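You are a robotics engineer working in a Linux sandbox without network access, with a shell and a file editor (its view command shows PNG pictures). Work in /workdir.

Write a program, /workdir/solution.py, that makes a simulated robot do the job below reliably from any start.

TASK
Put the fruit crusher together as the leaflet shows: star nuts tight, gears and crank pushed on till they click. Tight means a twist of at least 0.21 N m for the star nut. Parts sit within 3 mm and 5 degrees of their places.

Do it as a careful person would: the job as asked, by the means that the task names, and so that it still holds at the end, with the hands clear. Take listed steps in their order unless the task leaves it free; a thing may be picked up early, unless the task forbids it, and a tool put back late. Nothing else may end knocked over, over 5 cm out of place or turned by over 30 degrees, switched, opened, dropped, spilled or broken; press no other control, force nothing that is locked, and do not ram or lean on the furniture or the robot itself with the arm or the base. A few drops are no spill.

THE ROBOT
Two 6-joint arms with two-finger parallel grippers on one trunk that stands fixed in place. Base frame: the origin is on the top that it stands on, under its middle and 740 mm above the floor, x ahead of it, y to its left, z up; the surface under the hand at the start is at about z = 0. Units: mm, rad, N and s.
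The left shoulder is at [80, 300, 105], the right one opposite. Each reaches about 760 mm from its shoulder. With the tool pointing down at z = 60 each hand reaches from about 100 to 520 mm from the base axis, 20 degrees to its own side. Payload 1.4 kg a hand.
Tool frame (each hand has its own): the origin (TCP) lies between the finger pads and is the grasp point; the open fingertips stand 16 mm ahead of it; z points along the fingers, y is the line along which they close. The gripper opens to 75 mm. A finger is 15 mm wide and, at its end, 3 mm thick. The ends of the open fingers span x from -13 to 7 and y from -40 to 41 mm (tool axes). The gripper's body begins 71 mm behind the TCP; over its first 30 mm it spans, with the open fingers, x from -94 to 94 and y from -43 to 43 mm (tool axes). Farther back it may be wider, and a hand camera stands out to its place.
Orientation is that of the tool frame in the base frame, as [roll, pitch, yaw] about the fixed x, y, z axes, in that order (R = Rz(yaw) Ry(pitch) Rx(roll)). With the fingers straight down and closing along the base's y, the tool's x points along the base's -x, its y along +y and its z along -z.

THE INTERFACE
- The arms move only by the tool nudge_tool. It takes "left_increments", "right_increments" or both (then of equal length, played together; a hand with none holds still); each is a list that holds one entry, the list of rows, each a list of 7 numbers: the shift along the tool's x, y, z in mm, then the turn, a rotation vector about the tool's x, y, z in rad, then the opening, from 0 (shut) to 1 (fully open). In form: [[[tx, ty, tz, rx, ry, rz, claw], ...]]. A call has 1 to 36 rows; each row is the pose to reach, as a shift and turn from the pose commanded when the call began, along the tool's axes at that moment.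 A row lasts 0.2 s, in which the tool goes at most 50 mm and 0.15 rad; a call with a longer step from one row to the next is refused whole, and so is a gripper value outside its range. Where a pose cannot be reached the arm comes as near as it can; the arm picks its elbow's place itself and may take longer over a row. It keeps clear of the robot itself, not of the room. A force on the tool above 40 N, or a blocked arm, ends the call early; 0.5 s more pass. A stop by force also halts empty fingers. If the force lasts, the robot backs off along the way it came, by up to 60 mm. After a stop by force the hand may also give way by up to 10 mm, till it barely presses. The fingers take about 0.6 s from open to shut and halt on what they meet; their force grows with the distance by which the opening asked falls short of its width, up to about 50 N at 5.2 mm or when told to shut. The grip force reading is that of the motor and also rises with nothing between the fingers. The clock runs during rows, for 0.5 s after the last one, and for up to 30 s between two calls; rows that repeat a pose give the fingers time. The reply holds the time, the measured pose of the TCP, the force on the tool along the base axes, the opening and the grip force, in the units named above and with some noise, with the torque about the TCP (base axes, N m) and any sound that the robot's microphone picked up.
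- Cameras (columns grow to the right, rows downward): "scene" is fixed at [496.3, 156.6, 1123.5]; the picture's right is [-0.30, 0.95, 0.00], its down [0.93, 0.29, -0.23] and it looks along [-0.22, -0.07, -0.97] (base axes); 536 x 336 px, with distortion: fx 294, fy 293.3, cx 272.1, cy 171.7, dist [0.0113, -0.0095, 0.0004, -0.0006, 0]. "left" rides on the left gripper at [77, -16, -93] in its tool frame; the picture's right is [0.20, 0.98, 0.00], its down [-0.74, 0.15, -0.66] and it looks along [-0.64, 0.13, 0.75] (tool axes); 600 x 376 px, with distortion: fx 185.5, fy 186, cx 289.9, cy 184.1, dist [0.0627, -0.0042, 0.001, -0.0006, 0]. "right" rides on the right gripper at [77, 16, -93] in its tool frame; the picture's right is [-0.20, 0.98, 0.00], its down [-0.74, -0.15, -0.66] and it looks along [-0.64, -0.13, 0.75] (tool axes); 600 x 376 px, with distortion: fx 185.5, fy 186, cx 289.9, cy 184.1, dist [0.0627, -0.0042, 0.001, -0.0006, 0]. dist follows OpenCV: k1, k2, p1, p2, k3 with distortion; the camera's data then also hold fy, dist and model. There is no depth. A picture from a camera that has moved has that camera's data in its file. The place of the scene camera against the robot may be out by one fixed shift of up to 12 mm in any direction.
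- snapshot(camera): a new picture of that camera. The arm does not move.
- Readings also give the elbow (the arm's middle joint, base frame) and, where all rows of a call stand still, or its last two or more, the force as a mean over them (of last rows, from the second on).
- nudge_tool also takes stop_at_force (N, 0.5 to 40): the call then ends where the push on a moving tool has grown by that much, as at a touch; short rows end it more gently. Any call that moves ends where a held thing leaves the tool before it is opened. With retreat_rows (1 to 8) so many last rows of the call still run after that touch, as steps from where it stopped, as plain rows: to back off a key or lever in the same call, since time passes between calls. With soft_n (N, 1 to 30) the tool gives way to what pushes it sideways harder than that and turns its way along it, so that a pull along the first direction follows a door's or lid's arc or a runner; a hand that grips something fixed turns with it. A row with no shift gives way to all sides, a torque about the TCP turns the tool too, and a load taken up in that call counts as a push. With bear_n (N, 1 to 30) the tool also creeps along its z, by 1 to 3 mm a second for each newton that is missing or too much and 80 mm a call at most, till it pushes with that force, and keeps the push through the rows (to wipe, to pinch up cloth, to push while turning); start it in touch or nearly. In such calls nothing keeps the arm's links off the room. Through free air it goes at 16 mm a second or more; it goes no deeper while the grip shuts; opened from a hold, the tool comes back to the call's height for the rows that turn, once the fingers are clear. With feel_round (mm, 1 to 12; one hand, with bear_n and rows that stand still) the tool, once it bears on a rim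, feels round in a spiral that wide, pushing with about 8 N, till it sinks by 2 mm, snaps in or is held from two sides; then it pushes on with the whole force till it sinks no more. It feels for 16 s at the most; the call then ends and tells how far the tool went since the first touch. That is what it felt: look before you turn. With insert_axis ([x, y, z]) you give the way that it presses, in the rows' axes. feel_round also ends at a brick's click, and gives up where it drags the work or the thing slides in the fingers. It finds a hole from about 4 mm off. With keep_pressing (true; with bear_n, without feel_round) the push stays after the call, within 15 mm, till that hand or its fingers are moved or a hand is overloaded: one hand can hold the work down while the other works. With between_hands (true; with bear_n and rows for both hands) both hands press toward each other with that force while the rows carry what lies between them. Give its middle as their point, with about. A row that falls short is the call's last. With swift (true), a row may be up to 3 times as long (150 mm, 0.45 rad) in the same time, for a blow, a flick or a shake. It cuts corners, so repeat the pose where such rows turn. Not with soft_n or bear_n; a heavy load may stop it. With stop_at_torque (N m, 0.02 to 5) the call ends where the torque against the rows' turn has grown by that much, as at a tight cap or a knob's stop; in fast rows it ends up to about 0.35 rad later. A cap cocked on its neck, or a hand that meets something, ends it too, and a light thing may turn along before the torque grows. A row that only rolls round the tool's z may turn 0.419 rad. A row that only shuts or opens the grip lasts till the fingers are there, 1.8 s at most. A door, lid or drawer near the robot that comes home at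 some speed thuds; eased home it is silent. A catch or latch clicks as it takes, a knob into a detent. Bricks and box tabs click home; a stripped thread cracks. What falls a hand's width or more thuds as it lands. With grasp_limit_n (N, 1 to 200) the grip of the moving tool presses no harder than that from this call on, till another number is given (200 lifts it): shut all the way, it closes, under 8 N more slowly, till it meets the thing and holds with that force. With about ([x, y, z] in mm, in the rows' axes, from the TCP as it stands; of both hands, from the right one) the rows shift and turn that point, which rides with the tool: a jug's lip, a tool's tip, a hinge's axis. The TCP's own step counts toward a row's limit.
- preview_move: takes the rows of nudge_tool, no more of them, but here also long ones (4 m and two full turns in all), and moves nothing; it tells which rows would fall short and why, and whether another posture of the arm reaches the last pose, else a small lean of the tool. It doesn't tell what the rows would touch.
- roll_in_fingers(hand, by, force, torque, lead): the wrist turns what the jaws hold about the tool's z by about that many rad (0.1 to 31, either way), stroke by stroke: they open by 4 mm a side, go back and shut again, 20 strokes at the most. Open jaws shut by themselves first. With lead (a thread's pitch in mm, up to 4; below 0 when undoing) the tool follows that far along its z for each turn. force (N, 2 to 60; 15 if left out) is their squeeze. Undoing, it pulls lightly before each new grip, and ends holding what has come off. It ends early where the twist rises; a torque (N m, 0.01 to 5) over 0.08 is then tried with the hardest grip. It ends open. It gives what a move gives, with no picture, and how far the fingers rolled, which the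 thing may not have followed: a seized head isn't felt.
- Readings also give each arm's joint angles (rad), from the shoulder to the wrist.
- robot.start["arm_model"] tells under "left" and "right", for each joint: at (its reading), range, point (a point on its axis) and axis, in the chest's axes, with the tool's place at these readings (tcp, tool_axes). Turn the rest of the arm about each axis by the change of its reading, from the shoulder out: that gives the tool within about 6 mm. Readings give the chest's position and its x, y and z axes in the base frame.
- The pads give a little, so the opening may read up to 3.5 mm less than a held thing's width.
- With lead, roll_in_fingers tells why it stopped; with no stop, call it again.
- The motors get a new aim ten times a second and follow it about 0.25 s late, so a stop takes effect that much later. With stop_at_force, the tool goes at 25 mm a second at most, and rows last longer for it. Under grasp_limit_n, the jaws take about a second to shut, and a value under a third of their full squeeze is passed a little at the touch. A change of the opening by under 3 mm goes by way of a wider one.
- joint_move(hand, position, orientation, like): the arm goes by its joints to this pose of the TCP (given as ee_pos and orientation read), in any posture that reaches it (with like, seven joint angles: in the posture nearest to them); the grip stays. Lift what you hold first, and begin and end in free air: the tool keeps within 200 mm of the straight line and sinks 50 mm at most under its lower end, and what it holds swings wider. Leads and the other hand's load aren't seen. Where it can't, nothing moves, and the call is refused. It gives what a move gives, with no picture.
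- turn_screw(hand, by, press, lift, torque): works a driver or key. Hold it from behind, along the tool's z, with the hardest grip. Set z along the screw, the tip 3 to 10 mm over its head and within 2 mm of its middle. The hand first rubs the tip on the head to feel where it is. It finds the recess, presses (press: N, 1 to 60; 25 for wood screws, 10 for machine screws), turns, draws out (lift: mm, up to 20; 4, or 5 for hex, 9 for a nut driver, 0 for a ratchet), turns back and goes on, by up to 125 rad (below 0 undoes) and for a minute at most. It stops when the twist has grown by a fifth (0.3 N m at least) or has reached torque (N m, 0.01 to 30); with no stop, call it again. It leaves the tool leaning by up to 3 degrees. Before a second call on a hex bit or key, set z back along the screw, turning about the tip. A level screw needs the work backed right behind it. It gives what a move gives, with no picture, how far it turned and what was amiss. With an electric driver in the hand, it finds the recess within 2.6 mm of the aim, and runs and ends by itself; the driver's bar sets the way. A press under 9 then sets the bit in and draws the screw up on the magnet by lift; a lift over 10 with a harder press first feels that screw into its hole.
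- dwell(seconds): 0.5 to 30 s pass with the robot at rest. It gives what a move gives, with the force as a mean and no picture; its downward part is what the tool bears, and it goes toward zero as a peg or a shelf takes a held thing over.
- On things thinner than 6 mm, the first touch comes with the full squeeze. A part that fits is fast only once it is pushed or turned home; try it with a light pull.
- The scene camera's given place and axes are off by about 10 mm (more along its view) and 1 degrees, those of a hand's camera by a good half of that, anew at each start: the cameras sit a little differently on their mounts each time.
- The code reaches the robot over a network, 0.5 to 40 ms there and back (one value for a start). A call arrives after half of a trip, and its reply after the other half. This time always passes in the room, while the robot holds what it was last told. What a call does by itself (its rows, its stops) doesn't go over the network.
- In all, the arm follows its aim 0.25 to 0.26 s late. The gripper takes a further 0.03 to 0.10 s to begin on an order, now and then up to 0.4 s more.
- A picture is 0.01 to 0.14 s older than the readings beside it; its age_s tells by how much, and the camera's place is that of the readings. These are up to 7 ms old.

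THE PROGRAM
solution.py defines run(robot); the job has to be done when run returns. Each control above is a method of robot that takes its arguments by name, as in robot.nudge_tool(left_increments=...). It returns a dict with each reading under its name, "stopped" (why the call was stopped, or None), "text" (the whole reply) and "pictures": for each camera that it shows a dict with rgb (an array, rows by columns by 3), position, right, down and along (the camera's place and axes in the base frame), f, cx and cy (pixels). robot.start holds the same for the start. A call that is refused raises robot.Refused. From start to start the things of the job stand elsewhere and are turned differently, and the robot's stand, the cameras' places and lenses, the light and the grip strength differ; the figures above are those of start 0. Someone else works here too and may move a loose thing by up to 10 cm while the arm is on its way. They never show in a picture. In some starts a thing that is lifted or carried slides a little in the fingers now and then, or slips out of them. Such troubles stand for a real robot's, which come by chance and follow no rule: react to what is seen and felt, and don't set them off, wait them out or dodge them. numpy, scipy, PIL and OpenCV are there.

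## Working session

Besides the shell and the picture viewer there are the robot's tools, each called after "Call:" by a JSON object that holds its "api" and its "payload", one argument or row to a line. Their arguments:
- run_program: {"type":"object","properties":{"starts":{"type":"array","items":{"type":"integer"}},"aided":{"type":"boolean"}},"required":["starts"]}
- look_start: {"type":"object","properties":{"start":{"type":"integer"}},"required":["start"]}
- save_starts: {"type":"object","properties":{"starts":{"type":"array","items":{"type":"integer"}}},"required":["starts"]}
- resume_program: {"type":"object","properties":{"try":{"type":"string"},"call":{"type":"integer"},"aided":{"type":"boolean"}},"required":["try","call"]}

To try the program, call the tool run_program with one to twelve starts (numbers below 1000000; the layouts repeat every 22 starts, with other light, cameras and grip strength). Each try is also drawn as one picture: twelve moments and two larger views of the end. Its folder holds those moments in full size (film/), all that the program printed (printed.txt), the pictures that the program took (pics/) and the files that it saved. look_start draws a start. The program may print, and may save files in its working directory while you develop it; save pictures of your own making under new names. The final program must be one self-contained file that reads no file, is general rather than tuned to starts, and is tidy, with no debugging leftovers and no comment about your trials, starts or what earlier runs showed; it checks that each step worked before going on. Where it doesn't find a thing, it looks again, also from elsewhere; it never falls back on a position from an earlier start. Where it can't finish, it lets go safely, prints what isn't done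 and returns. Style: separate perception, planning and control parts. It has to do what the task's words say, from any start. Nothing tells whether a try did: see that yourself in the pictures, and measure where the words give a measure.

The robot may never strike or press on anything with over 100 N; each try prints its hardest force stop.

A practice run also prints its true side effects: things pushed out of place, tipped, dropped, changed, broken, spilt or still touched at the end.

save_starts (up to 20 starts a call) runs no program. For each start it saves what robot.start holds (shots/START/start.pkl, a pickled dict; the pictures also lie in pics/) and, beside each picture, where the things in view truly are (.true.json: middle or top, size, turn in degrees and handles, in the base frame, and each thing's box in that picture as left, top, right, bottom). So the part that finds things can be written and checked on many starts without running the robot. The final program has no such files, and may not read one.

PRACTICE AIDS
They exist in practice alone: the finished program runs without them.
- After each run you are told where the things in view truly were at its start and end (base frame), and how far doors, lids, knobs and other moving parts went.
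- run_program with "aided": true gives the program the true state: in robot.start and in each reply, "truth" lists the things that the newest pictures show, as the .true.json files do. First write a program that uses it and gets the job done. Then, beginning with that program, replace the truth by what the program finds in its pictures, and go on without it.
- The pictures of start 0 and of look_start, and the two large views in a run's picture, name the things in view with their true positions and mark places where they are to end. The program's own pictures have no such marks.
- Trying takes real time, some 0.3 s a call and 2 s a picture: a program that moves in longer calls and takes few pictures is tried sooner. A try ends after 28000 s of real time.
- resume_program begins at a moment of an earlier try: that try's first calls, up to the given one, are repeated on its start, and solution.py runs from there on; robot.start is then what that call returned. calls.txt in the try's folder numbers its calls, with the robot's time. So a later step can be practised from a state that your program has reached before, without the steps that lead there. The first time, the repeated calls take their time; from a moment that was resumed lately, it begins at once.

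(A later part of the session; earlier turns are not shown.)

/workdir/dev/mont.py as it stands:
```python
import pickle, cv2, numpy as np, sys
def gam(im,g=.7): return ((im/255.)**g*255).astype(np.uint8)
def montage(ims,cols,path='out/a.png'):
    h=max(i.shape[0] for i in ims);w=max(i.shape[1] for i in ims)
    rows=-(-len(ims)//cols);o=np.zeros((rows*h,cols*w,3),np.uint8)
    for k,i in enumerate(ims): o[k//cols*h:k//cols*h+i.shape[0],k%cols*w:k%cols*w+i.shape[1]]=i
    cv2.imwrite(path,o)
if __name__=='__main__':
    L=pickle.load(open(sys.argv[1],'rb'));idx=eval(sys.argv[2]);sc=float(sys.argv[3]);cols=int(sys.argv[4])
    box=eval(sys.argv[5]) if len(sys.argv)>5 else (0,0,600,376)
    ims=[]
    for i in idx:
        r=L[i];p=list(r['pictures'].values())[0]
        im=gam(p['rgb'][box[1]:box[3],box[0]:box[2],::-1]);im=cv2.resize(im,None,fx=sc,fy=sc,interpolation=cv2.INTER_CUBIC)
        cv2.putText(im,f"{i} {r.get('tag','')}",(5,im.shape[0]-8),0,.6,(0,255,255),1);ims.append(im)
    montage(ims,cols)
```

```bash
cd /workdir; ls; ls dev src runs; cat dev/kin.py
```

```text
dev
out
pics
runs
shots
solution.py
src
start0
dev:
crops.py
ex1.py
ex2.py
ex3.py
f1.py
f2.py
f3.py
f4.py
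f5.py
f6.py
kin.py
leaf.py
mont.py
sheet.py
survey_lib.py
tri.py
vis0.py
z.py

runs:
002_start1
003_start0
004_start0
005_start12

src:
a_geometry.py
b_solids.py
import math
import numpy as np
from scipy.spatial.transform import Rotation as Rot
SIDE={'left':1.0,'right':-1.0}
LIM=np.array([[-2.583,3.019],[-1.536,2.059],[0.035,3.054],[-1.536,1.536],[0.035,3.107],[-2.059,2.059]])
FORE=math.hypot(60,245); FORE_A=math.atan2(60,245)
def rv(v): return Rot.from_rotvec(v).as_matrix()
def Rz(a): return rv([0,0,a])
def Ry(a): return rv([0,a,0])
def Rx(a): return rv([a,0,0])
def pose(R,p):
    T=np.eye(4);T[:3,:3]=R;T[:3,3]=p;return T
def fk(hand,q):
    s=SIDE[hand]
    R=Rz(-s*q[0]);p=np.array([60,300*s,105.])+R@[20,0,0]
    R=R@Ry(q[1]);p=p+R@[0,0,264]
    R=R@Ry(q[2]);p=p+R@[-60,0,245]
    R=R@Ry(q[3]);p=p+R@[0,0,74]
    R=R@Rx(-s*(q[4]-math.pi/2))@Rz(-s*q[5])
    return pose(R,p+R@[44,0,166.3])
def ik(hand,T):
    s=SIDE[hand];R=T[:3,:3]
    w=T[:3,3]-R@[44,0,166.3]-[60,300*s,105.]
    a=math.atan2(w[1],w[0]);Rl=Rz(-a)@R
    z=Rl[:,2];pitch=math.atan2(z[0],z[2])
    if pitch<-1.0: pitch+=2*math.pi
    M=Ry(-pitch)@Rl
    b=math.atan2(-M[1,2],M[2,2]);M=Rx(-b)@M
    c=math.atan2(M[1,0],M[0,0])
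    r=math.hypot(w[0],w[1])-20-74*math.sin(pitch);h=w[2]-74*math.cos(pitch)
    d=math.hypot(r,h);ce=(d*d-264**2-FORE**2)/(2*264*FORE)
    if abs(ce)>1: return None
    e=math.acos(ce)
    q2=math.atan2(r,h)-math.atan2(FORE*math.sin(e),264+FORE*math.cos(e));q3=e+FORE_A
    return np.array([-s*a,q2,q3,pitch-q2-q3,math.pi/2-s*b,-s*c])
def margin(hand,T):
    q=ik(hand,T)
    if q is None: return -9
    return min((q-LIM[:,0]).min(),(LIM[:,1]-q).min())
def tool_R(z,x):
    z=np.array(z,float);z/=np.linalg.norm(z);x=np.array(x,float);x=x-z*(x@z);x/=np.linalg.norm(x)
    return np.c_[x,np.cross(z,x),z]
```

```bash
cd /workdir; cat src/a_geometry.py src/b_solids.py
```

```text
"""Assembles the fruit crusher: dish, bearings, rollers, hopper, star nuts, gears, crank."""
import itertools
import math

import cv2
import numpy as np
from scipy.spatial import cKDTree
from scipy.spatial.transform import Rotation

# ======================================================================
# Geometry: poses are 4 x 4 matrices, lengths are mm, angles are rad
# ======================================================================

X, Y, Z = np.eye(3)
PI = math.pi
DEG = PI / 180


def unit(v):
    v = np.asarray(v, float)
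    return v / np.maximum(np.linalg.norm(v, axis=-1, keepdims=True), 1e-12)


def norm(v):
    return float(np.linalg.norm(v))


def wrap(angle, period=2 * PI):
    return (angle + period / 2) % period - period / 2


def pose(rotation=None, position=(0, 0, 0)):
    t = np.eye(4)
    if rotation is not None:
        t[:3, :3] = rotation
    t[:3, 3] = position
    return t


def shift(x=0.0, y=0.0, z=0.0):
    return pose(None, (x, y, z))


def turn(vector):
    return pose(cv2.Rodrigues(np.asarray(vector, float))[0])


def rot_x(a):
    c, s = math.cos(a), math.sin(a)
    return np.array([[1, 0, 0, 0], [0, c, -s, 0], [0, s, c, 0], [0, 0, 0, 1.0]])


def rot_y(a):
    c, s = math.cos(a), math.sin(a)
    return np.array([[c, 0, s, 0], [0, 1, 0, 0], [-s, 0, c, 0], [0, 0, 0, 1.0]])


def rot_z(a):
    c, s = math.cos(a), math.sin(a)
    return np.array([[c, -s, 0, 0], [s, c, 0, 0], [0, 0, 1, 0], [0, 0, 0, 1.0]])


def inverse(t):
    return pose(t[:3, :3].T, -t[:3, :3].T @ t[:3, 3])


def apply(t, points):
    return np.asarray(points, float) @ t[:3, :3].T + t[:3, 3]


def rotation_vector(t):
    r = t[:3, :3]
    v = np.array([r[2, 1] - r[1, 2], r[0, 2] - r[2, 0], r[1, 0] - r[0, 1]]) / 2
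    sine, cosine = math.sqrt(v @ v), (r[0, 0] + r[1, 1] + r[2, 2] - 1) / 2
    if cosine < -0.9:
        return Rotation.from_matrix(r).as_rotvec()
    return v * (math.atan2(sine, cosine) / sine if sine > 1e-9 else 1.0)


def from_twist(v):
    """The pose that is shifted by v[:3] and turned by the rotation vector v[3:]."""
    t = turn(v[3:])
    t[:3, 3] = v[:3]
    return t


def to_twist(t):
    return np.concatenate([t[:3, 3], rotation_vector(t)])


def difference(a, b):
    """Distance and angle between two poses."""
    v = to_twist(inverse(a) @ b)
    return norm(v[:3]), norm(v[3:])


def between(a, b, fraction):
    return a @ from_twist(to_twist(inverse(a) @ b) * fraction)


def moved(t, offset):
    """The pose t, shifted along the axes that it is given in."""
    return pose(t[:3, :3], t[:3, 3] + offset)


def axes_pose(z, x, position=(0, 0, 0)):
    """The pose with this z axis whose x axis is nearest to x."""
    z = unit(z)
    x = unit(np.asarray(x, float) - z * np.dot(x, z))
    return pose(np.column_stack([x, np.cross(z, x), z]), position)


def heading(angle):
    return np.array([math.cos(angle), math.sin(angle), 0.0])


def yaw_of(v):
    return math.atan2(v[1], v[0])


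def angle_between(a, b):
    return math.acos(np.clip(unit(a) @ unit(b), -1, 1))


# ======================================================================
# Shapes: every thing is a union of convex solids
# ======================================================================

class Solid:
    """The convex solid between two polygons with equally many corners."""

    def __init__(self, first, second, smooth=False, tint=None):
        self.first, self.second = np.array(first, float), np.array(second, float)
        self.smooth, self.tint = smooth, tint
        a, b, n = self.first, self.second, len(first)
        self.corners = np.vstack([a, b])
        a_next, b_next = np.roll(a, -1, 0), np.roll(b, -1, 0)
        normals = unit(np.vstack([np.cross(b_next - a, b - a_next),
                                  np.cross(a - a[0], a_next - a[0]).sum(0),
                                  np.cross(b - b[0], b_next - b[0]).sum(0)]))
        middles = np.vstack([(a + a_next + b + b_next) / 4, a.mean(0), b.mean(0)])
        self.middle = self.corners.mean(0)
        self.radius = np.linalg.norm(self.corners - self.middle, axis=1).max()
        self.normals = normals * np.sign(((middles - self.middle) * normals).sum(1))[:, None]
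        self.offsets = (self.normals * middles).sum(1)
        side = np.arange(n)
        self.starts, self.ends = np.vstack([a, b, a]), np.vstack([a_next, b_next, b])
        self.faces = np.vstack([np.c_[side, side * 0 + n], np.c_[side, side * 0 + n + 1], np.c_[side, side - 1] % n])
        self.sharp = np.r_[np.ones(2 * n, bool), np.full(n, not smooth)]

    def placed(self, t):
        return Solid(apply(t, self.first), apply(t, self.second), self.smooth, self.tint)

    def outside_by(self, points):
        """A lower bound of the distance to the solid; below zero inside it."""
        return (points @ self.normals.T - self.offsets).max(-1)

    def hides(self, eye, points, margin):
        """Which points lie behind the solid, grown by margin, as seen from the eye."""
        rays = points - eye
        along = np.clip(rays @ (self.middle - eye) / (rays * rays).sum(1), 0, 1)
        near = np.linalg.norm(eye + along[:, None] * rays - self.middle, axis=1) < self.radius + 2 * abs(margin)
        rate = rays[near] @ self.normals.T
        rate[np.abs(rate) < 1e-9] = 1e-9
        crossing = (self.offsets + margin - self.normals @ eye) / rate
        enters = np.where(rate < 0, crossing, 0).max(1, initial=0)
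        leaves = np.where(rate > 0, crossing, 1).min(1, initial=1)
        near[near] = enters < leaves
        return near


def prism(outline, z0, z1, top=None, **look):
    top = outline if top is None else top
    return Solid(np.c_[outline, np.full(len(outline), z0)], np.c_[top, np.full(len(top), z1)], **look)


def rectangle(x0, x1, y0, y1):
    return np.array([[x0, y0], [x1, y0], [x1, y1], [x0, y1]], float)


def box(x0, x1, y0, y1, z0, z1, **look):
    return prism(rectangle(x0, x1, y0, y1), z0, z1, **look)


def circle(radius, corners=20, phase=0.0):
    a = phase + np.arange(corners) * 2 * PI / corners
    return radius * np.c_[np.cos(a), np.sin(a)]


def cylinder(radius, z0, z1, top_radius=None, at=(0, 0), corners=20, **look):
    grow = 2 / (1 + math.cos(PI / corners))
    top = circle(grow * (top_radius or radius), corners) + at
    return prism(circle(grow * radius, corners) + at, z0, z1, top, smooth=True, **look)


def walls(inner, outer, z0, z1, inner_top=None, outer_top=None, **look):
    """The solids that fill the space between two closed outlines."""
    inner_top = inner if inner_top is None else inner_top
    outer_top = outer if outer_top is None else outer_top
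    return [prism([inner[i - 1], inner[i], outer[i], outer[i - 1]], z0, z1,
                  [inner_top[i - 1], inner_top[i], outer_top[i], outer_top[i - 1]], **look)
            for i in range(len(inner))]


class Shape:
    """Solids, and points along those of their edges that can show in a picture."""

    def __init__(self, solids, spacing=2.0, like=None):
        self.solids = solids
        self.corners = np.vstack([s.corners for s in solids])
        self.middle = (self.corners.min(0) + self.corners.max(0)) / 2
        self.radius = np.linalg.norm(self.corners - self.middle, axis=1).max()
        starts, ends = np.vstack([s.starts for s in solids]), np.vstack([s.ends for s in solids])
        lengths = np.linalg.norm(ends - starts, axis=1)
        self.counts = like.counts if like else np.maximum(np.round(lengths / spacing), 1).astype(int)
        edge = np.repeat(np.arange(len(starts)), self.counts)
        fraction = np.concatenate([(np.arange(n) + 0.5) / n for n in self.counts])
        points = starts[edge] + fraction[:, None] * (ends - starts)[edge]
        directions = unit(ends - starts)[edge]
        normals = np.vstack([s.normals[s.faces] for s in solids])[edge]
        self.kept = like.kept if like else self._is_crease(points, directions, normals[:, 0])
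        self.points, self.directions, self.normals = points[self.kept], directions[self.kept], normals[self.kept]
        edge = edge[self.kept]
        self.lengths = (lengths / self.counts)[edge]
        self.sharp = np.concatenate([s.sharp for s in solids])[edge]
        self.owner = np.repeat(np.arange(len(solids)), [len(s.starts) for s in solids])[edge]

    def _is_crease(self, points, directions, normals):
        """Leaves out edges that are buried, or are only a seam in a flat face."""
        a = (np.arange(16) + 0.5) * PI / 8
        ring = np.cos(a)[:, None, None] * normals + np.sin(a)[:, None, None] * np.cross(directions, normals)
        filled = (self.outside_by(points + 0.2 * ring) < 1e-3).sum(0)
        touching = sum(s.outside_by(points) < 0.05 for s in self.solids)
        return (filled < 15) & ((touching == 1) | (np.abs(filled - 8) > 1))

    def outside_by(self, points):
        return np.min([s.outside_by(points) for s in self.solids], axis=0)

    def hides(self, eye, points, margin=-0.08):
        hidden = np.zeros(len(points), bool)
        for solid in self.solids:
            hidden[~hidden] = solid.hides(eye, points[~hidden], margin)
        return hidden

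    def edges_seen_from(self, eye):
        """Indices of the edge points that are in sight, and which of them lie on an outline."""
        facing = np.einsum("nkj,nj->nk", self.normals, eye - self.points) > 0
        outline = facing[:, 0] != facing[:, 1]
        index = np.flatnonzero(outline | (self.sharp & facing[:, 0]))
        index = index[~self.hides(eye, self.points[index])]
        return index, outline[index]
```

```bash
cd /workdir; cat dev/survey_lib.py dev/vis0.py
```

```text
import pickle
def cam_mount(h):
    s=SIDE[h]
    al=np.array([-.641,.133*s,.756]);ri=np.array([.203*s,.979,0]);al/=np.linalg.norm(al);ri-=al*(ri@al);ri/=np.linalg.norm(ri)
    return pose(np.c_[ri,np.cross(al,ri),al],[77,-16*s,-93])
def hand_spheres(h):
    S=[]
    for y in (-1,1):
        S+=[(0,39*y,12,6),(-5,42*y,-5,10),(-15,45*y,-30,16),(-30,45*y,-55,25)]
    S+=[(-44,0,-90,45),(-70,25,-86,25),(-70,-25,-86,25),(-44,0,-130,40),(-44,0,-170,45),(77,-16*SIDE[h],-98,26),(35,0,-105,22)]
    return np.array(S,float)
def spheres(h,q):
    T=fk(h,q);S=hand_spheres(h);P=S[:,:3]@T[:3,:3].T+T[:3,3]
    s=SIDE[h];R=Rz(-s*q[0]);p0=np.array([60,300*s,105.])+R@[20,0,0];R=R@Ry(q[1]);p1=p0+R@[0,0,264];R=R@Ry(q[2]);p2=p1+R@[-60,0,245];R=R@Ry(q[3]);p3=p2+R@[-40,0,74]
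    A=[p0+(p1-p0)*t for t in (.5,.75,1)]+[p1+(p2-p1)*t for t in (.25,.5,.75,1)]+[p3]
    return np.vstack([P,A]),np.r_[S[:,3],[42]*8]
def clear(h,q,boxes):
    P,r=spheres(h,q);m=(P[:,2]-12-r).min()
    for c,sz,yaw in boxes:
        d=np.abs((P-c)@Rz(yaw))-np.array(sz)/2
        m=min(m,(np.linalg.norm(np.maximum(d,0),axis=1)-r).min())
    m=min(m,(np.linalg.norm(P[:,:2],axis=1)-r-45).min(),(np.linalg.norm(P[:15,:2]-[60,300*SIDE[h]],axis=1)-r[:15]-70).min())
    return m
def boxes_of(truth):
    B=[]
    for t in truth:
        if 'size' not in t or 'board' in t['name']: continue
        z0,z1=t['foot_top_z'];s=list(t['size'])
        if t['tilt']>45: s=[40,s[2],0] if 'roller' in t['name'] else [40,40,0]
        B.append((np.array([*t['centre'][:2],(z0+z1)/2]),[s[0],s[1],z1-z0],math.radians(t['yaw'])))
    return B
def find_view(h,P,az,el,boxes,dmin=70,ups=(.35,.5),need=22):
    M=cam_mount(h);Mi=np.linalg.inv(M)
    d=np.array([math.cos(el)*math.cos(az),math.cos(el)*math.sin(az),math.sin(el)])
    for dist in np.arange(dmin,300,10):
        best=None
        for roll in np.arange(0,6.28,.3):
            for up in ups:
                R=tool_R(-d,Rz(az)@[0,1,0])@Rz(roll)@Rx(-up)
                T=pose(R,np.array(P)+d*dist)@Mi
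                q=ik(h,T)
                if q is None: continue
                mg=min((q-LIM[:,0]).min(),(LIM[:,1]-q).min())
                if mg<.08 or abs(q[0])>1.6 or abs(q[4]-1.57)>1.1: continue
                c=clear(h,q,boxes)
                if c>need and (best is None or c>best[0]): best=(c,q,dist)
        if best: return best
def meas(r,h): return pose(Rot.from_euler('xyz',r[h+'_orientation']).as_matrix(),r[h+'_ee_pos'])
def joints(r,h): return np.array(r[h+'_joint angles'])[[0,1,3,4,5,6]]
class Arm:
    def __init__(s,robot,h):
        s.robot=robot;s.h=h;s.C=meas(robot.start,h);s.grip=1.0;s.r=robot.start
        s.sync(s.C)
    def sync(s,T):
        s.r=s.robot.joint_move(hand=s.h,position=T[:3,3].tolist(),orientation=Rot.from_matrix(T[:3,:3]).as_euler('xyz').tolist());s.C=T.copy()
    def send(s,Ts,**kw):
        for i in range(0,len(Ts),36):
            rows=[]
            for T in Ts[i:i+36]:
                D=np.linalg.inv(s.C)@T;rows.append([*D[:3,3].tolist(),*Rot.from_matrix(D[:3,:3]).as_rotvec().tolist(),s.grip])
            s.r=s.robot.nudge_tool(**{s.h+'_increments':[rows]},**kw);s.C=Ts[i:i+36][-1].copy()
            if s.r['stopped'] or 'out of reach' in s.r['text']:
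                print('!!',[l for l in s.r['text'].split('\n') if 'reach' in l or 'stopped' in l]);s.C=meas(s.r,s.h)
                if not s.r['stopped']: s.sync(s.C)
                return None
        return s.r
    def jpath(s,qs):
        Ts=[];q0=ik(s.h,s.C)
        for q in qs:
            n=1
            while True:
                seg=[fk(s.h,q0+(q-q0)*k/n) for k in range(n+1)]
                if all(np.linalg.norm(a[:3,3]-b[:3,3])<40 and np.linalg.norm(Rot.from_matrix(a[:3,:3].T@b[:3,:3]).as_rotvec())<.13 for a,b in zip(seg,seg[1:])): break
                n+=1
            Ts+=seg[1:];q0=q
        return s.send(Ts)
    def line(s,T,step=20,**kw):
        D=np.linalg.inv(s.C)@T;w=Rot.from_matrix(D[:3,:3]).as_rotvec()
        n=int(max(np.linalg.norm(D[:3,3])/step,np.linalg.norm(w)/.12))+1
        return s.send([s.C@pose(rv(w*k/n),D[:3,3]*k/n) for k in range(1,n+1)],**kw)
    def goto(s,q,boxes):
        q0=ik(s.h,s.C)
        def ok(a,b): return all(clear(s.h,a+(b-a)*t,boxes)>9 for t in np.linspace(.05,.95,16))
        if ok(q0,q): return s.jpath([q])
        for lift in (.15,.3,.5,.7):
            a=q0.copy();b=q.copy();a[1]-=lift;b[1]-=lift
            if ok(q0,a) and ok(a,b) and ok(b,q): return s.jpath([a,b,q])
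        print('no path')
# development-only fitting (shape measurement)
import pickle,sys
exec(open('/workdir/src/a_geometry.py').read());exec(open('/workdir/src/b_solids.py').read())
sys.path.insert(0,'/workdir/dev')
from mont import montage,gam
np.set_printoptions(precision=3,suppress=True,linewidth=200)
class Pic:
    def __init__(s,p):
        s.rgb=p['rgb'];s.T=pose(Rotation.from_matrix(np.c_[p['right'],p['down'],p['along']]).as_matrix(),p['position']);s.f=np.array([p['f'],p['fy']]);s.c=np.array([p['cx'],p['cy']]);s.dist=np.array(p['dist'])
        s.img=cv2.GaussianBlur(s.rgb.astype(np.float32),(0,0),.6);s.h,s.w=s.rgb.shape[:2]
    def proj(s,P):
        z=np.maximum(P[...,2],1e-3);x=P[...,0]/z;y=P[...,1]/z;k1,k2,p1,p2,_=s.dist;r2=np.minimum(x*x+y*y,6);g=1+k1*r2+k2*r2*r2
        return np.stack([x*g+2*p1*x*y+p2*(r2+2*x*x),y*g+p1*(r2+2*y*y)+2*p2*x*y],-1)*s.f+s.c
    def ray(s,uv):
        K=np.array([[s.f[0],0,s.c[0]],[0,s.f[1],s.c[1]],[0,0,1]])
        p=cv2.undistortPointsIter(np.array(uv,float).reshape(-1,1,2),K,s.dist,None,None,(3,30,1e-8)).reshape(-1,2)
        return np.c_[p,np.ones(len(p))]
def samples(pic,shape,T,mask=None):
    eye=inverse(T)[:3,3];idx,out=shape.edges_seen_from(eye)
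    P=apply(T,shape.points[idx]);uv=pic.proj(P)
    ok=(P[:,2]>15)&(uv[:,0]>3)&(uv[:,0]<pic.w-4)&(uv[:,1]>3)&(uv[:,1]<pic.h-4)
    if mask is not None: ok[ok]=~mask[uv[ok,1].astype(int),uv[ok,0].astype(int)]
    idx,P,uv=idx[ok],P[ok],uv[ok]
    t=(pic.proj(P+shape.directions[idx]@T[:3,:3].T*.1)-uv)*10;L=np.linalg.norm(t,axis=1)*shape.lengths[idx];t=unit(t)
    return idx,P,uv,np.c_[-t[:,1],t[:,0]],L
def jac(pic,P,uv,n,about):
    G=np.stack([((pic.proj(P+e*.05)-uv)*n).sum(1)*20 for e in np.eye(3)],1)
    return np.c_[G,np.cross(P-about,G)]
def profiles(pic,uv,n,R,step=.5):
    ts=np.arange(-R-1,R+1.01,step);t=np.c_[n[:,1],-n[:,0]];acc=0
    for a in (-1,0,1):
        m=(uv[:,None]+t[:,None]*a+n[:,None]*ts[None,:,None]).astype(np.float32)
        acc=acc+cv2.remap(pic.img,m[...,0],m[...,1],cv2.INTER_CUBIC,borderMode=cv2.BORDER_REPLICATE)/3
    k=int(round(.5/step)) or 1
    g=np.linalg.norm(acc[:,2*k:]-acc[:,:-2*k],axis=2)/(2*k*step)
    return ts[k:-k],g
def peaks(ts,g,sig,floor=2.5):
    m=(g[:,1:-1]>=g[:,:-2])&(g[:,1:-1]>g[:,2:])&(g[:,1:-1]>floor)
    sc=np.where(m,np.sqrt(g[:,1:-1])*np.exp(-.5*(ts[1:-1]/sig)**2),0);k=sc.argmax(1);r=np.arange(len(g));ok=sc[r,k]>0
    a,b,c=g[r,k],g[r,k+1],g[r,k+2]
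    return ts[k+1]+(ts[1]-ts[0])*.5*(a-c)/np.minimum(a-2*b+c,-1e-6),np.where(ok,b,0)
def upd(T,d,about): return shift(*(about+d[:3]))@turn(d[3:])@shift(*-about)@T
def coarse(pic,shape,T,sd,mask=None,R=30,about=np.zeros(3),seed=0):
    rng=np.random.default_rng(seed)
    idx,P,uv,n,L=samples(pic,shape,T,mask);k=rng.permutation(len(idx))[:400];P,uv,n,L=P[k],uv[k],n[k],np.minimum(L[k],6)
    J=jac(pic,P,uv,n,about);ts,g=profiles(pic,uv,n,R,1.);S=(g/(g+8)).astype(np.float32)
    mu=np.zeros(6);C=np.diag(np.array(sd)**2);r=np.arange(len(P))
    for bl in (3,2.5,2,1.5,1,.7):
        Sb=cv2.GaussianBlur(S,(0,1),bl)
        D=rng.multivariate_normal(mu,C,3000);kk=np.clip(np.rint(D@J.T-ts[0]).astype(int),0,len(ts)-1)
        sc=Sb[r,kk]@L/L.sum()-.002*((D/sd)**2).sum(1);b=D[np.argsort(-sc)[:40]];mu=b[:10].mean(0);C=np.cov(b.T)*1.2
    return upd(T,mu,about)
def fine(pic,shape,T,mask=None,sigs=(4,3,2,1.5,1,1,.7),sd=(10,10,10,.1,.1,.1),about=np.zeros(3)):
    for sig in sigs:
        idx,P,uv,n,L=samples(pic,shape,T,mask)
        if len(idx)<5: return T,0
        J=jac(pic,P,uv,n,about);ts,g=profiles(pic,uv,n,2*sig+1);e,s=peaks(ts,g,sig*1.5)
        w0=s/(s+8)*np.minimum(L,4);d=np.zeros(6)
        for _ in range(5):
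            w=w0/(1+((e-J@d)/(.5*sig))**2)**2;d=np.linalg.solve(J.T@(J*w[:,None])+np.diag(1/np.array(sd)**2),J.T@(w*e))
        T=upd(T,d,about)
    return T,float(((np.abs(e-J@d)<.7)*(s>0)*L).sum()/L.sum())
def draw(pic,items,box=None,sc=2,mask=None,g=.7):
    x0,y0,x1,y1=box or (0,0,pic.w,pic.h)
    im=cv2.getRectSubPix(gam(pic.rgb[:,:,::-1],g),(x1-x0,y1-y0),((x0+x1-1)/2,(y0+y1-1)/2))
    im=cv2.resize(im,None,fx=sc,fy=sc,interpolation=cv2.INTER_CUBIC)
    for shape,T in items:
        idx,P,uv,n,L=samples(pic,shape,T,mask)
        for p in ((uv-[x0,y0]+.5)*sc-.5): cv2.circle(im,(int(p[0]*8),int(p[1]*8)),6,(255,0,255),-1,cv2.LINE_AA,3)
    return im
def fit_shape(build,par,free,obs,rounds=(2,1.5,1,1,.7,.7),spacing=2.):
    """obs: list of [pic,T,mask]; fits free shape parameters and all poses."""
    for sig in rounds:
        sh=Shape(build(par),spacing);dP=[]
        for k in free:
            dP.append((Shape(build({**par,k:par[k]+.01}),like=sh).points-sh.points)/.01)
        dP=np.array(dP);nf=len(free);N=nf+6*len(obs);rows=[];E=[];W=[]
        for i,(pic,T,mask) in enumerate(obs):
            idx,P,uv,n,L=samples(pic,sh,T,mask)
            if len(idx)<5: continue
            J=jac(pic,P,uv,n,T[:3,3]);ts,g=profiles(pic,uv,n,2*sig+1);e,s=peaks(ts,g,sig*1.5)
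            A=np.zeros((len(idx),N));A[:,:nf]=np.einsum('knj,nj->nk',dP[:,idx]@T[:3,:3].T,J[:,:3]);A[:,nf+6*i:nf+6*i+6]=J
            rows.append(A);E.append(e);W.append(s/(s+8)*np.minimum(L,4))
        A=np.vstack(rows);e=np.concatenate(E);w0=np.concatenate(W);d=np.zeros(N)
        pr=np.diag(np.r_[np.full(nf,1.),np.tile([.1,.1,.1,100,100,100],len(obs))])
        for _ in range(6):
            w=w0/(1+((e-A@d)/(.5*sig))**2)**2;H=A.T@(A*w[:,None])+pr;d=np.linalg.solve(H,A.T@(w*e))
        for k,v in zip(free,d): par[k]+=v
        for i,o in enumerate(obs): o[1]=upd(o[1],d[nf+6*i:nf+6*i+6],o[1][:3,3].copy())
    sd=np.sqrt(np.diag(np.linalg.inv(H)))[:nf]*.5
    print(' '.join(f'{k}={par[k]:.2f}({s:.2f})' for k,s in zip(free,sd)),'inl',((np.abs(e-A@d)<.5)*w0).sum()/w0.sum())
    return Shape(build(par),spacing)
def finger_mask(h):
    m=np.zeros((376,600),np.uint8)
    a=[[(238,142),(228,215),(235,376),(80,376),(100,245),(200,165)],[(342,162),(375,205),(430,260),(470,376),(320,376),(328,190)],[(100,270),(450,270),(450,376),(100,376)]]
    for p in a:
        p=np.array(p)
        if h=='right': p[:,0]=586-p[:,0]
        cv2.fillPoly(m,[p],1)
    return cv2.dilate(m,np.ones((15,15),np.uint8))>0
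```

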